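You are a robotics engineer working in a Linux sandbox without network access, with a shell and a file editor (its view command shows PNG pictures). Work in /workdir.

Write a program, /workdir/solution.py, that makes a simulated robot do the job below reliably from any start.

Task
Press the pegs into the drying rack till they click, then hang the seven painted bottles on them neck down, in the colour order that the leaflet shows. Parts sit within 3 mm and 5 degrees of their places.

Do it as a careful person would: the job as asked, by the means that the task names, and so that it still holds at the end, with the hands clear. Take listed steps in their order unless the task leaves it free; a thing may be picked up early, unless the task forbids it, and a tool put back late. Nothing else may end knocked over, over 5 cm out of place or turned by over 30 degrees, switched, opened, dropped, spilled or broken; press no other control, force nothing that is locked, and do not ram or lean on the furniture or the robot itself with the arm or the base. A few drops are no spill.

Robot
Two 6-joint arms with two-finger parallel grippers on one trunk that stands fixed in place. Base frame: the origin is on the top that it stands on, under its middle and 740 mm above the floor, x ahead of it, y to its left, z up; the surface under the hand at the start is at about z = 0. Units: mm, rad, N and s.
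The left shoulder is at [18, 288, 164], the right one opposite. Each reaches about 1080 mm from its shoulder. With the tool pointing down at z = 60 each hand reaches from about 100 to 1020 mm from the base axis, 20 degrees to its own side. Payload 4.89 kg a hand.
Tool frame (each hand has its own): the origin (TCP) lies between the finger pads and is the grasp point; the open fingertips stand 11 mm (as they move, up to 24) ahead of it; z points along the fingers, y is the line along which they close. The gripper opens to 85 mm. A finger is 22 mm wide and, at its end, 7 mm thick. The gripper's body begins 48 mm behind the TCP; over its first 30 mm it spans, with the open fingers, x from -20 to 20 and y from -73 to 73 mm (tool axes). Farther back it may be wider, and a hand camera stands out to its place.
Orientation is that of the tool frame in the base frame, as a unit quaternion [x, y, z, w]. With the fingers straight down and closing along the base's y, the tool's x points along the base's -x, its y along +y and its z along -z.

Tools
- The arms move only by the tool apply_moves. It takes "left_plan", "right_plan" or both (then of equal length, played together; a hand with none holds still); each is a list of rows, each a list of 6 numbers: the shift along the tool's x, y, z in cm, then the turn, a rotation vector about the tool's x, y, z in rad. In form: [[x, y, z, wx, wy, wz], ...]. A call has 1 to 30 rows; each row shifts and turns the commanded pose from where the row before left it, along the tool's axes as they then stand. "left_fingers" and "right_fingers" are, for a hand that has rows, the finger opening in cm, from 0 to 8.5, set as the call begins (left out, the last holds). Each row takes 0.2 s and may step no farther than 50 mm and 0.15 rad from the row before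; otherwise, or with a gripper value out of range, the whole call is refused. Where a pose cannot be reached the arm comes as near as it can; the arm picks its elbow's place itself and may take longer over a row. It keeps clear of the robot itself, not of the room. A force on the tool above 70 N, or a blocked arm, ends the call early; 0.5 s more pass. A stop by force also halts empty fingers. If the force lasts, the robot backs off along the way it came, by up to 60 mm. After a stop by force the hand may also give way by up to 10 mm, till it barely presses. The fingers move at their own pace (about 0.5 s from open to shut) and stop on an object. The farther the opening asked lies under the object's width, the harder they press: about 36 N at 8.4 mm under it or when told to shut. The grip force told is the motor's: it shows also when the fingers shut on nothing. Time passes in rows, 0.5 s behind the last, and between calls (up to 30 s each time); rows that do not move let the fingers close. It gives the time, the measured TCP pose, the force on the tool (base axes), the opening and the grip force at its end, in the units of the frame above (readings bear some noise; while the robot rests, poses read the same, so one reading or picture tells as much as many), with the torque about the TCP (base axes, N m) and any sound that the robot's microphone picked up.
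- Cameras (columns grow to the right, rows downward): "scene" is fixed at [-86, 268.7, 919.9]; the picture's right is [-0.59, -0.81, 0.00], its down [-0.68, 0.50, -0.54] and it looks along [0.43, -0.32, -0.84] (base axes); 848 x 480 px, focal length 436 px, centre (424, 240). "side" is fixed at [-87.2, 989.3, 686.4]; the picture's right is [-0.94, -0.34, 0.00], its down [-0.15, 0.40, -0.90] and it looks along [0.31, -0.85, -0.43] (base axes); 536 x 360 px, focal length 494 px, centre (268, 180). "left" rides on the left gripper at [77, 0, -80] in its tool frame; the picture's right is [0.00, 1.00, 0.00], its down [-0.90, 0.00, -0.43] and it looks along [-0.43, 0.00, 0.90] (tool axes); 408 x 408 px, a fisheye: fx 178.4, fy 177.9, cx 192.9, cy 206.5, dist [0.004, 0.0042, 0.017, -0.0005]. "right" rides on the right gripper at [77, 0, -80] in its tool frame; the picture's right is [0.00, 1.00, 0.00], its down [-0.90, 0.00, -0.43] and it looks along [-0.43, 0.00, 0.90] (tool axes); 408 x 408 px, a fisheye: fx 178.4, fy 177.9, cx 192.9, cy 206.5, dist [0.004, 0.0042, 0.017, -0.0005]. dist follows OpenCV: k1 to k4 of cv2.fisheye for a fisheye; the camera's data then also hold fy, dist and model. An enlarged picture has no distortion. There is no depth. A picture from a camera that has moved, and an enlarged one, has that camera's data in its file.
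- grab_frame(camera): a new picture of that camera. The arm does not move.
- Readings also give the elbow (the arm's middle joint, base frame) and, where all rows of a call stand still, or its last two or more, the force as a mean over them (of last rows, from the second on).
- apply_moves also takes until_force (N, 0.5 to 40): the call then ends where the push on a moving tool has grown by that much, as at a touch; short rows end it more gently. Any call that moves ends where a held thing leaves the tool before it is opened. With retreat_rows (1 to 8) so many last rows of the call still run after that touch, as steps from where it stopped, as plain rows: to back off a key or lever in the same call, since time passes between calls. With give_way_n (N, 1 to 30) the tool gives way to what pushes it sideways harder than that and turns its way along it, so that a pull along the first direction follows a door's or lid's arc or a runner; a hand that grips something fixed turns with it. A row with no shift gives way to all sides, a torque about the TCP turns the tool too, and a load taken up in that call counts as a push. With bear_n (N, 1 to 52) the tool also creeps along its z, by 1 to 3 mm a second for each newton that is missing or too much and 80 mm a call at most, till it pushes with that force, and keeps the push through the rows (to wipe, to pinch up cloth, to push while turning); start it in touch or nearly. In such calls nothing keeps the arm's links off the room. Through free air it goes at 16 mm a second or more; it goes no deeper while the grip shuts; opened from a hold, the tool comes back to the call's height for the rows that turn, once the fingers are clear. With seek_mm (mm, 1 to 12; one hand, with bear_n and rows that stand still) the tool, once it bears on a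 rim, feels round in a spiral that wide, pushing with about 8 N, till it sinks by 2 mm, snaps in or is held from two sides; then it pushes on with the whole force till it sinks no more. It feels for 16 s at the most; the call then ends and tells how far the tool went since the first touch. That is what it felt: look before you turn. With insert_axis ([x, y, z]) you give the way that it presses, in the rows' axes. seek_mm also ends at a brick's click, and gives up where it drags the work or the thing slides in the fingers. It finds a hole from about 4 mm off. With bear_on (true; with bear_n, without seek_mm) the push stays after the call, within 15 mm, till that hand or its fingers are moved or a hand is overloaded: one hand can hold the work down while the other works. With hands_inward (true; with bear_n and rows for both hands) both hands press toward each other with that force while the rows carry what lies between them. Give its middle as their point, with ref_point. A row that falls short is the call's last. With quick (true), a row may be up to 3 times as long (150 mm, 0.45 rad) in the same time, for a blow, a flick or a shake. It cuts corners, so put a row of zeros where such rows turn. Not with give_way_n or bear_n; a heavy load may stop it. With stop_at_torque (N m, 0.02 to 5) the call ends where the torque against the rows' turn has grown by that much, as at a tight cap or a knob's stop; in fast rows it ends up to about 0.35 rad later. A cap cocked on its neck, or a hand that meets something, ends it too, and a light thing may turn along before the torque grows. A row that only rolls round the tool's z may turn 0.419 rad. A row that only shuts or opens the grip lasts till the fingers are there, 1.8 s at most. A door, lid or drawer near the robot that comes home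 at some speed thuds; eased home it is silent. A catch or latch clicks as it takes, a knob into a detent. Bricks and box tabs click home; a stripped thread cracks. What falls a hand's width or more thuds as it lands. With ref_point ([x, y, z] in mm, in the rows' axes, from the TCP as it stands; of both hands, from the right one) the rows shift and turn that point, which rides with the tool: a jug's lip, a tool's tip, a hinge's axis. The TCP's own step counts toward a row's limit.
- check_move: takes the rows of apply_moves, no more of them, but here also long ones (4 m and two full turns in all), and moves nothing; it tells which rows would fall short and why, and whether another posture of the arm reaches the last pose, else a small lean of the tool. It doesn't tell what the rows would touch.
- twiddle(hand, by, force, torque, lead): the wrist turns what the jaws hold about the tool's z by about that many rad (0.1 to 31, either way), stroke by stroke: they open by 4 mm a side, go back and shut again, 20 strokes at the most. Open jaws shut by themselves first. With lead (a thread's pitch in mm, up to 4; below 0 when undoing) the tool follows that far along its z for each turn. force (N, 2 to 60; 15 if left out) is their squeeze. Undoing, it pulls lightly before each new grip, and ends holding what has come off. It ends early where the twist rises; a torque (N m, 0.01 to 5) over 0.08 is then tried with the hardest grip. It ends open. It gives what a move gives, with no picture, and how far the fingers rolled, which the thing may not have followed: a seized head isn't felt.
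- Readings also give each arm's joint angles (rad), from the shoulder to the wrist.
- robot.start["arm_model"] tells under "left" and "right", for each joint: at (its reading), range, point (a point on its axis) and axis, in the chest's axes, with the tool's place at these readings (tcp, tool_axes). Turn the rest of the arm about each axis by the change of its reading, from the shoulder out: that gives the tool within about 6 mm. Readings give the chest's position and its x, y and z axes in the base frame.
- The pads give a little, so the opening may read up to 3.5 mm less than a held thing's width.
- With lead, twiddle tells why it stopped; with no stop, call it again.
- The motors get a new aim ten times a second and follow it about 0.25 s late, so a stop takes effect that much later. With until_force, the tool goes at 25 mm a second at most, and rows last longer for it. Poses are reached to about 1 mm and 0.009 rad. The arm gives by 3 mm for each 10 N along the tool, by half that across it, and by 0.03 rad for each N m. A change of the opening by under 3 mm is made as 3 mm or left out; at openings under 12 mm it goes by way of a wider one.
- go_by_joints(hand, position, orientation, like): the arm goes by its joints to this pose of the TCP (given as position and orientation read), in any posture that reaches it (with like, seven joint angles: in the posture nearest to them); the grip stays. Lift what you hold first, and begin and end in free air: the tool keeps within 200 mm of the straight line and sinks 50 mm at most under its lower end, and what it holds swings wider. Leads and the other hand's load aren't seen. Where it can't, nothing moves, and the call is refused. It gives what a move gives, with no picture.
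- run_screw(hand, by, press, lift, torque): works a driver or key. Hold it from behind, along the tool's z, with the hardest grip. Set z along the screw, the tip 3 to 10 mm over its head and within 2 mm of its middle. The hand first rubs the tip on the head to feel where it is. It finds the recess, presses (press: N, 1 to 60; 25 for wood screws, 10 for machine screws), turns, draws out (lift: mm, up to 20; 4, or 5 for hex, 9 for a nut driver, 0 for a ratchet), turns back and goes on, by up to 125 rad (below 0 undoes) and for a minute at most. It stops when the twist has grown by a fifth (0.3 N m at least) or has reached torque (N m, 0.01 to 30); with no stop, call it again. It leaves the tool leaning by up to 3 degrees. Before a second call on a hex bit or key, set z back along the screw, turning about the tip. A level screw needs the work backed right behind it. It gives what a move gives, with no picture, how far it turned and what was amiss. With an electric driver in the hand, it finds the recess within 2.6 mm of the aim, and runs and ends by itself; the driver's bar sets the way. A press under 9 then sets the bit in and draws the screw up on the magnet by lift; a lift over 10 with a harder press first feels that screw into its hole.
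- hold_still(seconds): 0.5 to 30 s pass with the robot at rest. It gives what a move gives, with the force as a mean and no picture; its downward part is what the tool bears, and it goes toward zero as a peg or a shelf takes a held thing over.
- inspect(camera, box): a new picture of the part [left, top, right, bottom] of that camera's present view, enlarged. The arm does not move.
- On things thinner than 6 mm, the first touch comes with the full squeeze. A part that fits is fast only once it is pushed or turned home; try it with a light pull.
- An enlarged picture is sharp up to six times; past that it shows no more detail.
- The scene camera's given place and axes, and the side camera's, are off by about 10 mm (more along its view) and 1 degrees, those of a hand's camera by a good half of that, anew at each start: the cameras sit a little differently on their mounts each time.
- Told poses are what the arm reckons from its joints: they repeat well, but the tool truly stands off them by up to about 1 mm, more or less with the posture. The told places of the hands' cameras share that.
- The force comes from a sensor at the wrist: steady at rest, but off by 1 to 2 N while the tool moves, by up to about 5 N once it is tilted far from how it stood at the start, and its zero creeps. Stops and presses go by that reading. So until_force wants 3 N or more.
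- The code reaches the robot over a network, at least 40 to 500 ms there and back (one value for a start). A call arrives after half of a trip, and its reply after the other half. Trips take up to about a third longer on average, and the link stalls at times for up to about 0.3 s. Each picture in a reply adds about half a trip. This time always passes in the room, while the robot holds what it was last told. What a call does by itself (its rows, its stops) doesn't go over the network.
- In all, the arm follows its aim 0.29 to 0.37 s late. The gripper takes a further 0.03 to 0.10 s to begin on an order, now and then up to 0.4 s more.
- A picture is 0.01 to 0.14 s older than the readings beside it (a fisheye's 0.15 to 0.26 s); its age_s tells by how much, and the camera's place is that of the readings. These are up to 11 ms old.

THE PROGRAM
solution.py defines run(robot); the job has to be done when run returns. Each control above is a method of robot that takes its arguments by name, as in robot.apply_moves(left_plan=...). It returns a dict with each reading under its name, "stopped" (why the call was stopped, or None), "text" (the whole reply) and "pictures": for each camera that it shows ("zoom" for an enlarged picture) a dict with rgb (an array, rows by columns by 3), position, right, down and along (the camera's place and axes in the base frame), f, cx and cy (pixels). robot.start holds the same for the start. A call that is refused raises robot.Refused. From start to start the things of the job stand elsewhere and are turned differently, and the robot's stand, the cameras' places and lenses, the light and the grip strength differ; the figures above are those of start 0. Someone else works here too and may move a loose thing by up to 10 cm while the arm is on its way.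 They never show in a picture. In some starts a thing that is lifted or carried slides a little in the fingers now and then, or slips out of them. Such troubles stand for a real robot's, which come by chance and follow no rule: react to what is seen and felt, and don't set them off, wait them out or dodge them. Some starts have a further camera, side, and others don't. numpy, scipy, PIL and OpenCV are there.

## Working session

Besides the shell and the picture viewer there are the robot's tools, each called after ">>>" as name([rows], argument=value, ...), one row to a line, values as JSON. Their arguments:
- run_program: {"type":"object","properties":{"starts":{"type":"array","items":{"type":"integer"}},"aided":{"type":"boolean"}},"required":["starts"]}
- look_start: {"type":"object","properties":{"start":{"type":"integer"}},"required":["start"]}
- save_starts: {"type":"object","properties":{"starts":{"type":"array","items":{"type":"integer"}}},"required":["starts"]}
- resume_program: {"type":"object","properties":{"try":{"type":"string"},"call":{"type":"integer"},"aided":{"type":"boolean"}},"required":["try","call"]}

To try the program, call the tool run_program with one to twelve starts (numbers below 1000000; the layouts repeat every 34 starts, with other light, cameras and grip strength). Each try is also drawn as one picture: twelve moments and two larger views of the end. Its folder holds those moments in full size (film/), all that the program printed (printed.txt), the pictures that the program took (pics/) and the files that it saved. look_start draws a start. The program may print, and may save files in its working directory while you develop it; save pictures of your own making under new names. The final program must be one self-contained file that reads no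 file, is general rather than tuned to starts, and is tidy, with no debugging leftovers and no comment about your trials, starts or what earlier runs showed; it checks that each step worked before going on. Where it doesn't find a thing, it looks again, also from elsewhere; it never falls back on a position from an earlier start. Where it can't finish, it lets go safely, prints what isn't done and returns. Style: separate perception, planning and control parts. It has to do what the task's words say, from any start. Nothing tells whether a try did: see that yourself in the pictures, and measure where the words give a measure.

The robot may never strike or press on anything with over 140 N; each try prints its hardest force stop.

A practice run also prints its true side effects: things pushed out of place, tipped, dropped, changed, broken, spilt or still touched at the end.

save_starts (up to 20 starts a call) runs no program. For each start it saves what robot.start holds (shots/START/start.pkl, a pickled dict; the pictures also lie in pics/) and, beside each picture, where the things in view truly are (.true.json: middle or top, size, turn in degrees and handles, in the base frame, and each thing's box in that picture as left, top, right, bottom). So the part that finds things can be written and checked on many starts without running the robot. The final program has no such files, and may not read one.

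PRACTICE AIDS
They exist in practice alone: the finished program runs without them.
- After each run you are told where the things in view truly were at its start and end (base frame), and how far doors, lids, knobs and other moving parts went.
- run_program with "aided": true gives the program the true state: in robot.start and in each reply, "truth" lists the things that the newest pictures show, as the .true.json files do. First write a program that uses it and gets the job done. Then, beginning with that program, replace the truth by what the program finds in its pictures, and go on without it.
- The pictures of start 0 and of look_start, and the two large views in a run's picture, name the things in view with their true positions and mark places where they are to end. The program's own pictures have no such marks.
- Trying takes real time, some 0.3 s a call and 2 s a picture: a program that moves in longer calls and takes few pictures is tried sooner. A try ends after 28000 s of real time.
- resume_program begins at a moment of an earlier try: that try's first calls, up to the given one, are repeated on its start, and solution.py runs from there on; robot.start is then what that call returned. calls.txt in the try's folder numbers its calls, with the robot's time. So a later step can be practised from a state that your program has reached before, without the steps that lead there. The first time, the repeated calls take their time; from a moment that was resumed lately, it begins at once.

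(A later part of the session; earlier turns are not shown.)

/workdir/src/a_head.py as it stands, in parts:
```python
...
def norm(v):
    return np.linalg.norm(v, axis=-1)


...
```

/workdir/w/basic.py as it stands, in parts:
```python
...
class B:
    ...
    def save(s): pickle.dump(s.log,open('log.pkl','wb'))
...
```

View /workdir/runs/031_start2059/film.png

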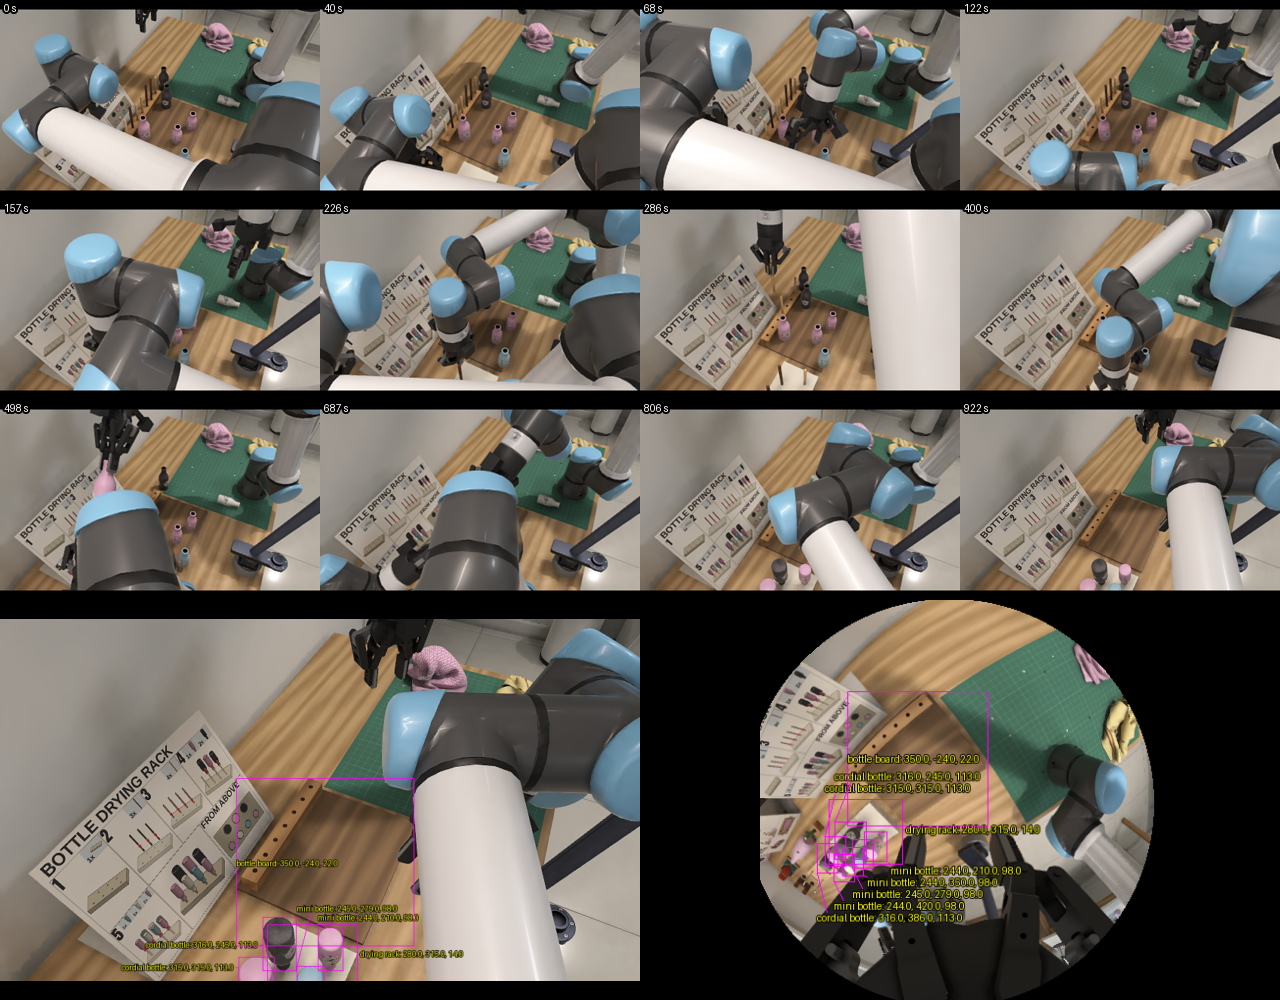

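>>> run_program(starts=[2089,2090,2091,2092,2093,2094,2095,2096,2097,2104,2105,2108])

```text
start 2089: the program ran to its end; ended at 1015 s after 494 calls; force stops 1, the hardest at 70 N; side effects: none; picture: runs/032_start2089/film.png
truly, at the start (base frame, mm): mini bottle middle [216.0, -266.0, 59.0], turned -113.0 degrees; mini bottle middle [303.0, -296.0, 59.0], turned 93.0 degrees; mini bottle middle [145.0, -101.0, 20.0], turned 89.0 degrees; mini bottle middle [140.0, -179.0, 20.0], turned 93.0 degrees; cordial bottle middle [539.0, -281.0, 65.0], turned 121.0 degrees; cordial bottle middle [294.0, -112.0, 74.0], turned 71.0 degrees; cordial bottle middle [384.0, -237.0, 74.0], turned 21.0 degrees; short peg middle [460.0, -99.0, 80.0], turned -90.0 degrees; short peg middle [460.0, -183.0, 80.0], turned -90.0 degrees; short peg middle [460.0, -225.0, 80.0], turned -90.0 degrees; short peg middle [460.0, -351.0, 80.0], turned -90.0 degrees; long peg middle [460.0, -141.0, 95.0], turned -90.0 degrees; long peg middle [460.0, -267.0, 95.0], turned -90.0 degrees; long peg middle [460.0, -309.0, 95.0], turned -90.0 degrees; drying rack leaflet middle [614.0, 24.0, 133.0], turned -88.0 degrees; bottle board middle [350.0, -225.0, 22.0], turned -90.0 degrees
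truly, at the end (base frame, mm): mini bottle middle [244.0, 221.0, 98.0], turned -52.0 degrees; mini bottle middle [246.0, 150.0, 98.0], turned 57.0 degrees; mini bottle middle [246.0, 80.0, 98.0], turned -94.0 degrees; mini bottle middle [244.0, 10.0, 98.0], turned -138.0 degrees; cordial bottle middle [315.0, 45.0, 113.0], turned 14.0 degrees; cordial bottle middle [316.0, 116.0, 113.0], turned 137.0 degrees; cordial bottle middle [316.0, 186.0, 113.0], turned -170.0 degrees; short peg middle [244.0, 220.0, 75.0], turned -44.0 degrees; short peg middle [244.0, 150.0, 75.0], turned -44.0 degrees; short peg middle [244.0, 80.0, 75.0], turned -44.0 degrees; short peg middle [244.0, 10.0, 75.0], turned -30.0 degrees; long peg middle [316.0, 185.0, 90.0], turned -61.0 degrees; long peg middle [316.0, 115.0, 90.0], turned -45.0 degrees; long peg middle [316.0, 45.0, 90.0], turned -45.0 degrees; drying rack middle [280.0, 115.0, 14.0], turned -90.0 degrees; fingertip dauber middle [431.0, 275.0, 50.0], turned -90.0 degrees
All pegs are pressed home and all bottles hang.

start 2090: the program ran to its end; ended at 940 s after 491 calls; force stops 0; side effects: none; picture: runs/032_start2090/film.png
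truly, at the start (base frame, mm): mini bottle middle [225.0, -126.0, 59.0], turned -114.0 degrees; mini bottle middle [291.0, -259.0, 59.0], turned 149.0 degrees; mini bottle middle [239.0, -49.0, 59.0], turned -167.0 degrees; mini bottle middle [384.0, -61.0, 59.0], turned 49.0 degrees; cordial bottle middle [365.0, -207.0, 74.0], turned -63.0 degrees; cordial bottle middle [409.0, 21.0, 74.0], turned 171.0 degrees; cordial bottle middle [350.0, -125.0, 74.0], turned -90.0 degrees; short peg middle [460.0, 1.0, 80.0], turned -90.0 degrees; short peg middle [460.0, -83.0, 80.0], turned -90.0 degrees; short peg middle [460.0, -125.0, 80.0], turned -90.0 degrees; short peg middle [460.0, -251.0, 80.0], turned -90.0 degrees; long peg middle [460.0, -41.0, 95.0], turned -90.0 degrees; long peg middle [460.0, -167.0, 95.0], turned -90.0 degrees; long peg middle [460.0, -209.0, 95.0], turned -90.0 degrees; drying rack leaflet middle [621.0, 156.0, 133.0], turned -91.0 degrees; fingertip dauber middle [432.0, 375.0, 50.0], turned -90.0 degrees
truly, at the end (base frame, mm): mini bottle middle [245.0, 109.0, 98.0], turned -19.0 degrees; mini bottle middle [244.0, 250.0, 98.0], turned 60.0 degrees; mini bottle middle [244.0, 180.0, 98.0], turned 32.0 degrees; mini bottle middle [243.0, 321.0, 98.0], turned 163.0 degrees; cordial bottle middle [316.0, 145.0, 113.0], turned -87.0 degrees; cordial bottle middle [316.0, 216.0, 113.0], turned 53.0 degrees; cordial bottle middle [315.0, 285.0, 113.0], turned -60.0 degrees; short peg middle [244.0, 250.0, 75.0], turned -60.0 degrees; short peg middle [244.0, 180.0, 75.0], turned -59.0 degrees; short peg middle [244.0, 110.0, 75.0], turned -58.0 degrees; short peg middle [244.0, 320.0, 75.0], turned -29.0 degrees; long peg middle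 [316.0, 285.0, 90.0], turned -60.0 degrees; long peg middle [316.0, 215.0, 90.0], turned -44.0 degrees; long peg middle [316.0, 145.0, 90.0], turned -45.0 degrees; drying rack middle [280.0, 215.0, 14.0], turned -90.0 degrees
All pegs are pressed home and all bottles hang.

start 2091: the program ran to its end; ended at 1172 s after 547 calls; force stops 0; side effects: none; picture: runs/032_start2091/film.png
truly, at the start (base frame, mm): mini bottle middle [320.0, -118.0, 59.0], turned -30.0 degrees; mini bottle middle [269.0, -227.0, 59.0], turned -99.0 degrees; mini bottle middle [139.0, -14.0, 20.0], turned -91.0 degrees; mini bottle middle [401.0, -55.0, 59.0], turned -112.0 degrees; cordial bottle middle [391.0, -231.0, 74.0], turned -69.0 degrees; cordial bottle middle [315.0, -40.0, 74.0], turned 57.0 degrees; cordial bottle middle [353.0, -349.0, 65.0], turned -82.0 degrees; short peg middle [460.0, 1.0, 80.0], turned -90.0 degrees; short peg middle [460.0, -83.0, 80.0], turned -90.0 degrees; short peg middle [460.0, -125.0, 80.0], turned -90.0 degrees; short peg middle [460.0, -251.0, 80.0], turned -90.0 degrees; long peg middle [460.0, -41.0, 95.0], turned -90.0 degrees; long peg middle [460.0, -167.0, 95.0], turned -90.0 degrees; long peg middle [460.0, -209.0, 95.0], turned -90.0 degrees; drying rack leaflet middle [609.0, 132.0, 133.0], turned -88.0 degrees; bottle board middle [350.0, -125.0, 22.0], turned -90.0 degrees
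truly, at the end (base frame, mm): mini bottle middle [244.0, 320.0, 98.0], turned -105.0 degrees; mini bottle middle [243.0, 250.0, 98.0], turned -63.0 degrees; mini bottle middle [244.0, 179.0, 98.0], turned 96.0 degrees; mini bottle middle [244.0, 110.0, 98.0], turned -68.0 degrees; cordial bottle middle [315.0, 285.0, 113.0], turned -84.0 degrees; cordial bottle middle [317.0, 216.0, 113.0], turned 152.0 degrees; cordial bottle middle [317.0, 145.0, 113.0], turned -130.0 degrees; short peg middle [244.0, 250.0, 75.0], turned -61.0 degrees; short peg middle [244.0, 180.0, 75.0], turned -60.0 degrees; short peg middle [244.0, 110.0, 75.0], turned -58.0 degrees; short peg middle [244.0, 320.0, 75.0], turned -30.0 degrees; long peg middle [316.0, 285.0, 90.0], turned -60.0 degrees; long peg middle [316.0, 215.0, 90.0], turned -43.0 degrees; long peg middle [316.0, 145.0, 90.0], turned -45.0 degrees; drying rack middle [280.0, 215.0, 14.0], turned -90.0 degrees
Setback: the pink mini bottle has left the left hand.
All pegs are pressed home and all bottles hang.

start 2092: the program ran to its end; ended at 876 s after 480 calls; force stops 0; side effects: none; picture: runs/032_start2092/film.png
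truly, at the start (base frame, mm): mini bottle middle [413.0, 127.0, 59.0], turned 30.0 degrees; mini bottle middle [256.0, -106.0, 59.0], turned -26.0 degrees; mini bottle middle [344.0, 126.0, 59.0], turned 175.0 degrees; mini bottle middle [282.0, 38.0, 59.0], turned 1.0 degrees; cordial bottle middle [350.0, -15.0, 74.0], turned -73.0 degrees; cordial bottle middle [407.0, 58.0, 74.0], turned 10.0 degrees; cordial bottle middle [385.0, -261.0, 65.0], turned -39.0 degrees; short peg middle [461.0, 101.0, 80.0], turned -93.0 degrees; short peg middle [457.0, 17.0, 80.0], turned -93.0 degrees; short peg middle [454.0, -25.0, 80.0], turned -93.0 degrees; short peg middle [448.0, -150.0, 80.0], turned -93.0 degrees; long peg middle [459.0, 59.0, 95.0], turned -93.0 degrees; long peg middle [452.0, -66.0, 95.0], turned -93.0 degrees; long peg middle [450.0, -108.0, 95.0], turned -93.0 degrees; drying rack leaflet middle [616.0, 272.0, 133.0], turned -90.0 degrees; fingertip dauber middle [432.0, 475.0, 50.0], turned -90.0 degrees
truly, at the end (base frame, mm): mini bottle middle [243.0, 210.0, 98.0], turned 180.0 degrees; mini bottle middle [244.0, 350.0, 98.0], turned -48.0 degrees; mini bottle middle [244.0, 279.0, 98.0], turned 125.0 degrees; mini bottle middle [245.0, 421.0, 98.0], turned -5.0 degrees; cordial bottle middle [316.0, 385.0, 113.0], turned -47.0 degrees; cordial bottle middle [317.0, 315.0, 113.0], turned -160.0 degrees; cordial bottle middle [316.0, 245.0, 113.0], turned -138.0 degrees; short peg middle [244.0, 210.0, 75.0], turned -79.0 degrees; short peg middle [244.0, 420.0, 75.0], turned -138.0 degrees; short peg middle [244.0, 350.0, 75.0], turned -61.0 degrees; short peg middle [244.0, 280.0, 75.0], turned -44.0 degrees; long peg middle [316.0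, 385.0, 90.0], turned -49.0 degrees; long peg middle [316.0, 315.0, 90.0], turned -48.0 degrees; long peg middle [316.0, 245.0, 90.0], turned -63.0 degrees; bottle board middle [343.0, -20.0, 22.0], turned -93.0 degrees
All pegs are pressed home and all bottles hang.

start 2093: the program ran to its end; ended at 1071 s after 525 calls; force stops 0; side effects: none; picture: runs/032_start2093/film.png
truly, at the start (base frame, mm): mini bottle middle [250.0, -66.0, 59.0], turned -90.0 degrees; mini bottle middle [142.0, -270.0, 20.0], turned -89.0 degrees; mini bottle middle [217.0, 101.0, 59.0], turned -53.0 degrees; mini bottle middle [280.0, 19.0, 59.0], turned -176.0 degrees; cordial bottle middle [396.0, -132.0, 74.0], turned -169.0 degrees; cordial bottle middle [407.0, 58.0, 74.0], turned 120.0 degrees; cordial bottle middle [460.0, -238.0, 65.0], turned -114.0 degrees; short peg middle [460.0, 101.0, 80.0], turned -90.0 degrees; short peg middle [460.0, 17.0, 80.0], turned -90.0 degrees; short peg middle [460.0, -25.0, 80.0], turned -90.0 degrees; short peg middle [460.0, -151.0, 80.0], turned -90.0 degrees; long peg middle [460.0, 59.0, 95.0], turned -90.0 degrees; long peg middle [460.0, -67.0, 95.0], turned -90.0 degrees; long peg middle [460.0, -109.0, 95.0], turned -90.0 degrees; drying rack leaflet middle [605.0, 150.0, 133.0], turned -90.0 degrees; bottle board middle [350.0, -25.0, 22.0], turned -90.0 degrees
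truly, at the end (base frame, mm): mini bottle middle [245.0, 210.0, 98.0], turned -90.0 degrees; mini bottle middle [245.0, 350.0, 98.0], turned 97.0 degrees; mini bottle middle [243.0, 280.0, 98.0], turned -39.0 degrees; mini bottle middle [244.0, 420.0, 98.0], turned 162.0 degrees; cordial bottle middle [316.0, 386.0, 113.0], turned 33.0 degrees; cordial bottle middle [317.0, 314.0, 113.0], turned 105.0 degrees; cordial bottle middle [315.0, 246.0, 113.0], turned -37.0 degrees; short peg middle [244.0, 210.0, 75.0], turned -90.0 degrees; short peg middle [244.0, 420.0, 75.0], turned -167.0 degrees; short peg middle [244.0, 350.0, 75.0], turned 180.0 degrees; short peg middle [244.0, 280.0, 75.0], turned -45.0 degrees; long peg middle [316.0, 385.0, 90.0], turned -44.0 degrees; long peg middle [316.0, 315.0, 90.0], turned -45.0 degrees; long peg middle [316.0, 245.0, 90.0], turned -59.0 degrees; drying rack middle [280.0, 315.0, 14.0], turned -90.0 degrees; drying rack leaflet middle [605.0, 150.0, 133.0], turned -90.0 degrees
All pegs are pressed home and all bottles hang.

start 2094: the program ran to its end; ended at 943 s after 496 calls; force stops 0; side effects: none; picture: runs/032_start2094/film.png
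truly, at the start (base frame, mm): mini bottle middle [209.0, -166.0, 59.0], turned -88.0 degrees; mini bottle middle [279.0, -276.0, 59.0], turned 149.0 degrees; mini bottle middle [279.0, -200.0, 59.0], turned -124.0 degrees; mini bottle middle [211.0, -286.0, 59.0], turned 55.0 degrees; cordial bottle middle [386.0, -202.0, 74.0], turned 40.0 degrees; cordial bottle middle [254.0, -40.0, 74.0], turned -121.0 degrees; cordial bottle middle [540.0, -237.0, 65.0], turned 1.0 degrees; short peg middle [447.0, 0.0, 80.0], turned -88.0 degrees; short peg middle [449.0, -84.0, 80.0], turned -88.0 degrees; short peg middle [450.0, -126.0, 80.0], turned -88.0 degrees; short peg middle [454.0, -252.0, 80.0], turned -88.0 degrees; long peg middle [448.0, -42.0, 95.0], turned -88.0 degrees; long peg middle [451.0, -168.0, 95.0], turned -88.0 degrees; long peg middle [453.0, -210.0, 95.0], turned -88.0 degrees; drying rack leaflet middle [604.0, 144.0, 133.0], turned -92.0 degrees; bottle board middle [340.0, -130.0, 22.0], turned -88.0 degrees
truly, at the end (base frame, mm): mini bottle middle [244.0, 321.0, 98.0], turned -46.0 degrees; mini bottle middle [244.0, 250.0, 98.0], turned 15.0 degrees; mini bottle middle [245.0, 181.0, 98.0], turned -11.0 degrees; mini bottle middle [244.0, 111.0, 98.0], turned 98.0 degrees; cordial bottle middle [315.0, 286.0, 113.0], turned 154.0 degrees; cordial bottle middle [315.0, 216.0, 113.0], turned -30.0 degrees; cordial bottle middle [315.0, 147.0, 113.0], turned 180.0 degrees; short peg middle [244.0, 250.0, 75.0], turned -58.0 degrees; short peg middle [244.0, 180.0, 75.0], turned -58.0 degrees; short peg middle [244.0, 110.0, 75.0], turned -59.0 degrees; short peg middle [244.0, 320.0, 75.0], turned -29.0 degrees; long peg middle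 [316.0, 285.0, 90.0], turned -59.0 degrees; long peg middle [316.0, 215.0, 90.0], turned -46.0 degrees; long peg middle [316.0, 145.0, 90.0], turned -44.0 degrees; drying rack middle [280.0, 215.0, 14.0], turned -90.0 degrees; fingertip dauber middle [431.0, 375.0, 50.0], turned -90.0 degrees
All pegs are pressed home and all bottles hang.

start 2095: the program ran to its end; ended at 1104 s after 625 calls; force stops 0; side effects: none; picture: runs/032_start2095/film.png
truly, at the start (base frame, mm): mini bottle middle [226.0, -600.0, 59.0], turned 87.0 degrees; mini bottle middle [147.0, -675.0, 20.0], turned 92.0 degrees; mini bottle middle [304.0, -580.0, 59.0], turned -89.0 degrees; mini bottle middle [224.0, -459.0, 59.0], turned -172.0 degrees; cordial bottle middle [430.0, -782.0, 24.0], turned 177.0 degrees; cordial bottle middle [365.0, -473.0, 74.0], turned -79.0 degrees; cordial bottle middle [489.0, -785.0, 24.0], turned 4.0 degrees; short peg middle [460.0, -399.0, 80.0], turned -90.0 degrees; short peg middle [460.0, -483.0, 80.0], turned -90.0 degrees; short peg middle [460.0, -525.0, 80.0], turned -90.0 degrees; short peg middle [460.0, -651.0, 80.0], turned -90.0 degrees; long peg middle [460.0, -441.0, 95.0], turned -90.0 degrees; long peg middle [460.0, -567.0, 95.0], turned -90.0 degrees; long peg middle [460.0, -609.0, 95.0], turned -90.0 degrees; fingertip dauber middle [432.0, -25.0, 50.0], turned -90.0 degrees; drying rack leaflet middle [607.0, -296.0, 133.0], turned -91.0 degrees
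truly, at the end (base frame, mm): mini bottle middle [244.0, -290.0, 98.0], turned -53.0 degrees; mini bottle middle [245.0, -150.0, 98.0], turned -134.0 degrees; mini bottle middle [244.0, -220.0, 98.0], turned 149.0 degrees; mini bottle middle [245.0, -81.0, 98.0], turned 70.0 degrees; cordial bottle middle [316.0, -115.0, 113.0], turned -93.0 degrees; cordial bottle middle [317.0, -184.0, 113.0], turned 152.0 degrees; cordial bottle middle [315.0, -255.0, 113.0], turned -31.0 degrees; short peg middle [244.0, -150.0, 75.0], turned -28.0 degrees; short peg middle [244.0, -220.0, 75.0], turned -45.0 degrees; short peg middle [244.0, -290.0, 75.0], turned -36.0 degrees; long peg middle [316.0, -185.0, 90.0], turned -42.0 degrees; long peg middle [316.0, -255.0, 90.0], turned -40.0 degrees; long peg middle [316.0, -115.0, 90.0], turned -13.0 degrees; drying rack middle [280.0, -185.0, 14.0], turned -90.0 degrees; fingertip dauber middle [432.0, -25.0, 50.0], turned -90.0 degrees; drying rack leaflet middle [607.0, -296.0, 133.0], turned -91.0 degrees
Setback: the black cordial bottle has left the right hand.
Setback: the white mini bottle rests at another height than it seemed from afar.
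All pegs are pressed home and all bottles hang.

start 2096: the program ran to its end; ended at 986 s after 496 calls; force stops 1, the hardest at 70 N; side effects: none; picture: runs/032_start2096/film.png
truly, at the start (base frame, mm): mini bottle middle [426.0, 58.0, 20.0], turned -3.0 degrees; mini bottle middle [292.0, -400.0, 19.0], turned 0.0 degrees; mini bottle middle [217.0, -59.0, 59.0], turned -5.0 degrees; mini bottle middle [292.0, -193.0, 59.0], turned 27.0 degrees; cordial bottle middle [373.0, -287.0, 74.0], turned 89.0 degrees; cordial bottle middle [330.0, -103.0, 74.0], turned -2.0 degrees; cordial bottle middle [415.0, -391.0, 65.0], turned -140.0 degrees; short peg middle [460.0, -49.0, 80.0], turned -90.0 degrees; short peg middle [460.0, -133.0, 80.0], turned -90.0 degrees; short peg middle [460.0, -175.0, 80.0], turned -90.0 degrees; short peg middle [460.0, -301.0, 80.0], turned -90.0 degrees; long peg middle [460.0, -91.0, 95.0], turned -90.0 degrees; long peg middle [460.0, -217.0, 95.0], turned -90.0 degrees; long peg middle [460.0, -259.0, 95.0], turned -90.0 degrees; drying rack leaflet middle [608.0, 106.0, 133.0], turned -89.0 degrees; bottle board middle [350.0, -175.0, 22.0], turned -90.0 degrees
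truly, at the end (base frame, mm): mini bottle middle [244.0, 271.0, 98.0], turned -12.0 degrees; mini bottle middle [244.0, 200.0, 98.0], turned 30.0 degrees; mini bottle middle [244.0, 131.0, 98.0], turned -132.0 degrees; mini bottle middle [245.0, 61.0, 98.0], turned 137.0 degrees; cordial bottle middle [315.0, 236.0, 113.0], turned 91.0 degrees; cordial bottle middle [315.0, 166.0, 113.0], turned -149.0 degrees; cordial bottle middle [316.0, 95.0, 113.0], turned -84.0 degrees; short peg middle [244.0, 200.0, 75.0], turned -59.0 degrees; short peg middle [244.0, 130.0, 75.0], turned -44.0 degrees; short peg middle [244.0, 60.0, 75.0], turned -45.0 degrees; short peg middle [244.0, 270.0, 75.0], turned -30.0 degrees; long peg middle [316.0, 235.0, 90.0], turned -58.0 degrees; long peg middle [316.0, 165.0, 90.0], turned -73.0 degrees; long peg middle [316.0, 95.0, 90.0], turned -45.0 degrees; drying rack middle [280.0, 165.0, 14.0], turned -90.0 degrees; fingertip dauber middle [431.0, 325.0, 50.0], turned -90.0 degrees
All pegs are pressed home and all bottles hang.

start 2097: the program ran to its end; ended at 843 s after 483 calls; force stops 0; side effects: none; picture: runs/032_start2097/film.png
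truly, at the start (base frame, mm): mini bottle middle [276.0, -571.0, 59.0], turned -45.0 degrees; mini bottle middle [233.0, -680.0, 59.0], turned -80.0 degrees; mini bottle middle [229.0, -384.0, 59.0], turned 30.0 degrees; mini bottle middle [241.0, -463.0, 59.0], turned 12.0 degrees; cordial bottle middle [524.0, -710.0, 65.0], turned 40.0 degrees; cordial bottle middle [363.0, -394.0, 74.0], turned -134.0 degrees; cordial bottle middle [344.0, -679.0, 74.0], turned 130.0 degrees; short peg middle [460.0, -399.0, 80.0], turned -90.0 degrees; short peg middle [460.0, -483.0, 80.0], turned -90.0 degrees; short peg middle [460.0, -525.0, 80.0], turned -90.0 degrees; short peg middle [460.0, -651.0, 80.0], turned -90.0 degrees; long peg middle [460.0, -441.0, 95.0], turned -90.0 degrees; long peg middle [460.0, -567.0, 95.0], turned -90.0 degrees; long peg middle [460.0, -609.0, 95.0], turned -90.0 degrees; fingertip dauber middle [432.0, -25.0, 50.0], turned -90.0 degrees; drying rack leaflet middle [631.0, -257.0, 133.0], turned -91.0 degrees
truly, at the end (base frame, mm): mini bottle middle [243.0, -290.0, 98.0], turned 90.0 degrees; mini bottle middle [244.0, -150.0, 98.0], turned 138.0 degrees; mini bottle middle [244.0, -219.0, 98.0], turned 120.0 degrees; mini bottle middle [243.0, -81.0, 98.0], turned -72.0 degrees; cordial bottle middle [317.0, -116.0, 113.0], turned 51.0 degrees; cordial bottle middle [317.0, -186.0, 113.0], turned -107.0 degrees; cordial bottle middle [317.0, -255.0, 113.0], turned -85.0 degrees; short peg middle [244.0, -80.0, 75.0], turned -31.0 degrees; short peg middle [244.0, -150.0, 75.0], turned -31.0 degrees; short peg middle [244.0, -220.0, 75.0], turned -48.0 degrees; short peg middle [244.0, -290.0, 75.0], turned -46.0 degrees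; long peg middle [316.0, -185.0, 90.0], turned -45.0 degrees; long peg middle [316.0, -255.0, 90.0], turned -46.0 degrees; long peg middle [316.0, -115.0, 90.0], turned -18.0 degrees; drying rack middle [280.0, -185.0, 14.0], turned -90.0 degrees; fingertip dauber middle [432.0, -25.0, 50.0], turned -90.0 degrees
All pegs are pressed home and all bottles hang.

start 2104: the program ran to its end; ended at 945 s after 473 calls; force stops 0; side effects: none; picture: runs/032_start2104/film.png
truly, at the start (base frame, mm): mini bottle middle [200.0, -416.0, 59.0], turned -90.0 degrees; mini bottle middle [237.0, -525.0, 59.0], turned -161.0 degrees; mini bottle middle [170.0, -267.0, 59.0], turned -89.0 degrees; mini bottle middle [200.0, -334.0, 59.0], turned -90.0 degrees; cordial bottle middle [358.0, -498.0, 74.0], turned -42.0 degrees; cordial bottle middle [273.0, -244.0, 74.0], turned 51.0 degrees; cordial bottle middle [485.0, -467.0, 65.0], turned 38.0 degrees; short peg middle [410.0, -249.0, 80.0], turned -90.0 degrees; short peg middle [410.0, -333.0, 80.0], turned -90.0 degrees; short peg middle [410.0, -375.0, 80.0], turned -90.0 degrees; short peg middle [410.0, -501.0, 80.0], turned -90.0 degrees; long peg middle [410.0, -291.0, 95.0], turned -90.0 degrees; long peg middle [410.0, -417.0, 95.0], turned -90.0 degrees; long peg middle [410.0, -459.0, 95.0], turned -90.0 degrees; drying rack leaflet middle [580.0, -148.0, 133.0], turned -91.0 degrees; fingertip dauber middle [382.0, 125.0, 50.0], turned -90.0 degrees
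truly, at the end (base frame, mm): mini bottle middle [194.0, -141.0, 98.0], turned 180.0 degrees; mini bottle middle [194.0, 0.0, 98.0], turned -69.0 degrees; mini bottle middle [195.0, -70.0, 98.0], turned -150.0 degrees; mini bottle middle [195.0, 69.0, 98.0], turned -120.0 degrees; cordial bottle middle [266.0, -104.0, 113.0], turned 132.0 degrees; cordial bottle middle [267.0, -35.0, 113.0], turned 114.0 degrees; cordial bottle middle [267.0, 35.0, 113.0], turned 69.0 degrees; short peg middle [194.0, 70.0, 75.0], turned -30.0 degrees; short peg middle [194.0, 0.0, 75.0], turned -28.0 degrees; short peg middle [194.0, -70.0, 75.0], turned 165.0 degrees; short peg middle [194.0, -141.0, 75.0], turned -64.0 degrees; long peg middle [266.0, 35.0, 90.0], turned -45.0 degrees; long peg middle [266.0, -35.0, 90.0], turned 147.0 degrees; long peg middle [266.0, -105.0, 90.0], turned 136.0 degrees; bottle board middle [300.0, -375.0, 22.0], turned -90.0 degrees; drying rack middle [230.0, -35.0, 14.0], turned -90.0 degrees
All pegs are pressed home and all bottles hang.

start 2105: the program ran to its end; ended at 910 s after 497 calls; force stops 0; side effects: none; picture: runs/032_start2105/film.png
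truly, at the start (base frame, mm): mini bottle middle [218.0, -453.0, 59.0], turned 6.0 degrees; mini bottle middle [284.0, -570.0, 59.0], turned -146.0 degrees; mini bottle middle [250.0, -302.0, 59.0], turned -90.0 degrees; mini bottle middle [254.0, -359.0, 59.0], turned 77.0 degrees; cordial bottle middle [402.0, -450.0, 74.0], turned 43.0 degrees; cordial bottle middle [354.0, -362.0, 74.0], turned 56.0 degrees; cordial bottle middle [369.0, -640.0, 65.0], turned 74.0 degrees; short peg middle [460.0, -299.0, 80.0], turned -90.0 degrees; short peg middle [460.0, -383.0, 80.0], turned -90.0 degrees; short peg middle [460.0, -425.0, 80.0], turned -90.0 degrees; short peg middle [460.0, -551.0, 80.0], turned -90.0 degrees; long peg middle [460.0, -341.0, 95.0], turned -90.0 degrees; long peg middle [460.0, -467.0, 95.0], turned -90.0 degrees; long peg middle [460.0, -509.0, 95.0], turned -90.0 degrees; drying rack leaflet middle [611.0, -140.0, 133.0], turned -91.0 degrees; fingertip dauber middle [432.0, 75.0, 50.0], turned -90.0 degrees
truly, at the end (base frame, mm): mini bottle middle [243.0, -188.0, 98.0], turned 129.0 degrees; mini bottle middle [244.0, -51.0, 98.0], turned -139.0 degrees; mini bottle middle [242.0, -120.0, 98.0], turned -135.0 degrees; mini bottle middle [245.0, 19.0, 98.0], turned 134.0 degrees; cordial bottle middle [317.0, -14.0, 113.0], turned 75.0 degrees; cordial bottle middle [317.0, -85.0, 113.0], turned 65.0 degrees; cordial bottle middle [317.0, -154.0, 113.0], turned -13.0 degrees; short peg middle [245.0, 20.0, 75.0], turned -31.0 degrees; short peg middle [244.0, -120.0, 75.0], turned -30.0 degrees; short peg middle [244.0, -190.0, 75.0], turned -30.0 degrees; long peg middle [317.0, -15.0, 90.0], turned -46.0 degrees; long peg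 middle [317.0, -85.0, 90.0], turned -30.0 degrees; long peg middle [316.0, -155.0, 90.0], turned -30.0 degrees; drying rack middle [280.0, -85.0, 14.0], turned -90.0 degrees; bottle board middle [350.0, -425.0, 22.0], turned -90.0 degrees; fingertip dauber middle [432.0, 75.0, 50.0], turned -90.0 degrees
All pegs are pressed home and all bottles hang.

start 2108: the program ran to its end; ended at 993 s after 483 calls; force stops 0; side effects: none; picture: runs/032_start2108/film.png
truly, at the start (base frame, mm): mini bottle middle [267.0, -40.0, 59.0], turned 2.0 degrees; mini bottle middle [228.0, -249.0, 59.0], turned -19.0 degrees; mini bottle middle [179.0, 8.0, 59.0], turned -117.0 degrees; mini bottle middle [225.0, -116.0, 59.0], turned 178.0 degrees; cordial bottle middle [484.0, -380.0, 24.0], turned -180.0 degrees; cordial bottle middle [351.0, 5.0, 74.0], turned 22.0 degrees; cordial bottle middle [354.0, -167.0, 74.0], turned -78.0 degrees; short peg middle [410.0, 1.0, 80.0], turned -90.0 degrees; short peg middle [410.0, -83.0, 80.0], turned -90.0 degrees; short peg middle [410.0, -125.0, 80.0], turned -90.0 degrees; short peg middle [410.0, -251.0, 80.0], turned -90.0 degrees; long peg middle [410.0, -41.0, 95.0], turned -90.0 degrees; long peg middle [410.0, -167.0, 95.0], turned -90.0 degrees; long peg middle [410.0, -209.0, 95.0], turned -90.0 degrees; drying rack leaflet middle [568.0, 133.0, 133.0], turned -89.0 degrees; bottle board middle [300.0, -125.0, 22.0], turned -90.0 degrees
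truly, at the end (base frame, mm): mini bottle middle [194.0, 320.0, 98.0], turned -93.0 degrees; mini bottle middle [194.0, 249.0, 98.0], turned -117.0 degrees; mini bottle middle [194.0, 179.0, 98.0], turned 12.0 degrees; mini bottle middle [194.0, 110.0, 98.0], turned 47.0 degrees; cordial bottle middle [267.0, 144.0, 113.0], turned -168.0 degrees; cordial bottle middle [267.0, 214.0, 113.0], turned -157.0 degrees; cordial bottle middle [266.0, 285.0, 113.0], turned -87.0 degrees; short peg middle [194.0, 180.0, 75.0], turned -59.0 degrees; short peg middle [194.0, 110.0, 75.0], turned -59.0 degrees; short peg middle [194.0, 320.0, 75.0], turned 92.0 degrees; short peg middle [194.0, 250.0, 75.0], turned -30.0 degrees; long peg middle [266.0, 285.0, 90.0], turned -60.0 degrees; long peg middle [266.0, 215.0, 90.0], turned -45.0 degrees; long peg middle [266.0, 145.0, 90.0], turned -46.0 degrees; drying rack middle [230.0, 215.0, 14.0], turned -90.0 degrees; fingertip dauber middle [382.0, 375.0, 50.0], turned -90.0 degrees
All pegs are pressed home and all bottles hang.
```

```bash
cd /workdir; md5sum solution.py w/solution_031.py; ls -t w | head -30; ls runs/032_start2089; ls runs/032_start2089/pics | sort -n | head -40 | tr '\n' ' '; echo; ls runs/032_start2089/pics | sort -n | tail -14 | tr '\n' ' '; echo; ls runs/032_start2089/film; grep -n "def read_leaflet" -A36 src/g_scout.py
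```

```text
985113a0bc0de4cdc0a66c8180b06452  solution.py
985113a0bc0de4cdc0a66c8180b06452  w/solution_031.py
solution_031.py
v_2059.png
drop1.py
drop.py
v_miss.png
probe.py
v_s2074.png
v_end2088.png
v_ends.png
v_leaf.png
solution_027.py
q63.py
q62.py
o2.txt
o1.txt
q61.py
q60.py
q59.py
st2070.pkl
st2066.pkl
st2051.pkl
st2049.pkl
st2063.pkl
st2046.pkl
st2059.pkl
st2043.pkl
st2056.pkl
st2041.pkl
st2054.pkl
st2072.pkl
calls.txt
film
film.png
pics
printed.txt
solution.py
000_left.json 000_left.png 000_right.json 000_right.png 000_scene.json 000_scene.png 000_side.json 000_side.png 004_zoom.json 004_zoom.png 006_zoom.json 006_zoom.png 007_zoom.json 007_zoom.png 008_zoom.json 008_zoom.png 011_zoom.json 011_zoom.png 012_zoom.json 012_zoom.png 014_zoom.json 014_zoom.png 015_zoom.json 015_zoom.png 019_zoom.json 019_zoom.png 020_zoom.json 020_zoom.png 021_zoom.json 021_zoom.png 022_zoom.json 022_zoom.png 025_zoom.json 025_zoom.png 027_zoom.json 027_zoom.png 028_zoom.json 028_zoom.png 029_zoom.json 029_zoom.png 
522_zoom.json 522_zoom.png 523_zoom.json 523_zoom.png 535_zoom.json 535_zoom.png 536_zoom.json 536_zoom.png 543_zoom.json 543_zoom.png 546_zoom.json 546_zoom.png 549_zoom.json 549_zoom.png 
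00_0s.png
01_36s.png
02_78s.png
03_123s.png
04_177s.png
05_248s.png
06_312s.png
07_428s.png
08_598s.png
09_743s.png
10_874s.png
11_1015s.png
101:    def read_leaflet(self, views=()):
102-        """Read the colour order; where these views do not show it all, from near by."""
103-        bench, close = self.bench, []
104-        for _ in range(4):
105-            order = read_plan(views, bench.plan, part_balls(bench.parts))
106-            if all(order):
107-                bench.order = order
108-                return
109-            discs = place(bench.plan, PLAN_SCALE * HOLES)
110-            close += self.look_around(HANDS, discs, 130, 2, (330, 400), (0.2, 0.4, 0.65), close, bench.plan[:3, 2])
111-            plan, views = find_plan(close, part_balls(bench.parts)), close
112-            bench.plan = bench.plan if plan is None else plan
113-        raise Trouble("the leaflet's colour order cannot be read")
114-
115-    def search(self, views=None):
116-        """Find the loose parts afresh, looking again from elsewhere while some are missing."""
117-        bench, pegs, bottles = self.bench, [], []
118-        if views is None:
119-            self.mover.guard_shoulders()
120-        for views in self.overviews(views):
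121-            pegs = max(self.loose_pegs(views), pegs, key=len)
122-            fresh = [settle(both, bottle, [])[0] if (both := self.second_look(views, bottle)) else bottle
123-                     for bottle in find_bottles(views, self.free_room(pegs))]
124-            bottles = fresh + [old for old in bottles if not any(overlap(old, new) for new in fresh) and not is_gone(views, old)]
125-            wanted = Counter(shape for shape, _ in bench.wanted().elements())
126-            bench.loose = [part for shape, count in wanted.items()
127-                           for part in [part for part in pegs + bottles if part.shape is shape][:count]]
128-            if not all(bench.order):
129-                self.read_leaflet(views)
130-            if bench.missing() and len(bench.loose) == wanted.total():
131-                self.read_leaflet()
132-            if not bench.missing():
133-                break
134-        self.mover.limit_pans()
135-
136-    def loose_pegs(self, views):
137-        """The pegs in the holder. If they are too few, the holder may have shifted, or some have been dropped."""
```

```bash
cd /workdir; cat > w/q64.py <<'E'
import json,glob,os,re,numpy as np,cv2
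from PIL import Image,ImageDraw
L={2089:(614,24),2090:(621,156),2091:(609,132),2092:(616,272),2093:(605,150),2094:(604,144),2095:(607,-296),2096:(608,106),2097:(631,-257),2104:(580,-148),2105:(611,-140),2108:(568,133)}
R={2089:(280,115),2090:(280,215),2091:(280,215),2092:(280,315),2093:(280,315),2094:(280,215),2095:(280,-185),2096:(280,165),2097:(280,-185),2104:(230,-35),2105:(280,-85),2108:(230,215)}
def load(p):
    j=json.load(open(p[:-4]+'.json')); return np.array(Image.open(p).convert('RGB')),j
def warp(im,j,P):
    d=P-np.array(j['position']); z=d@np.array(j['along'])
    u=(d@np.array(j['right']))/z*j['f']+j['cx']; v=(d@np.array(j['down']))/z*j['f']+j['cy']
    ok=(z>0)&(u>=0)&(v>=0)&(u<im.shape[1])&(v<im.shape[0])
    return cv2.remap(im,u.astype('f4'),v.astype('f4'),cv2.INTER_LINEAR)*ok[...,None],ok.mean()
rows=[]
for s in L:
    ps=sorted(glob.glob(f'runs/032_start{s}/pics/*_zoom.png'),key=lambda p:int(os.path.basename(p).split('_')[0]))
    a,b=np.meshgrid(np.linspace(-100,100,300),np.linspace(-75,75,225))
    c=np.array([L[s][0]-20,L[s][1]-125,75.]); up=np.array([np.sin(.35),0,np.cos(.35)])
    P=c+a[...,None]*np.array([0,-1,0])-b[...,None]*up
    cand=[]
    for p in ps[:26]:
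        im,j=load(p); w,ok=warp(im,j,P); d=c-np.array(j['position']); n=np.linalg.norm(d)
        cand.append((ok**2*(w.mean()/255)**2*max(d@np.array([np.cos(.35),0,-np.sin(.35)])/n,0)/n,w))
    cand.sort(key=lambda t:-t[0]); tiles=[w for _,w in cand[:2]]
    a,b=np.meshgrid(np.linspace(-165,165,330),np.linspace(-112,112,225))
    P=np.array([*R[s],125.])+a[...,None]*np.array([0,-1,0])+b[...,None]*np.array([-1,0,0])
    cand=sorted(((warp(*load(p),P)) for p in ps[-3:]),key=lambda t:-t[1])
    tiles+=[w for w,_ in cand]
    im=Image.fromarray(np.hstack(tiles).astype('u1')); ImageDraw.Draw(im).text((4,4),str(s),fill=(255,0,0)); rows.append(np.array(im))
for k in range(3): Image.fromarray(np.vstack(rows[4*k:4*k+4])).save(f'w/v_check{k}.png')
E
cat runs/032_start2089/pics/549_zoom.json; python w/q64.py
```

```text
{"position": [175.4, 219.3, 577.5], "right": [0.9773, 0.0489, 0.2061], "down": [-0.0395, -0.9135, 0.4049], "along": [0.2081, -0.4039, -0.8908], "f": 589.4, "cx": 179.1, "cy": 324.9, "age_s": 0.183}
```

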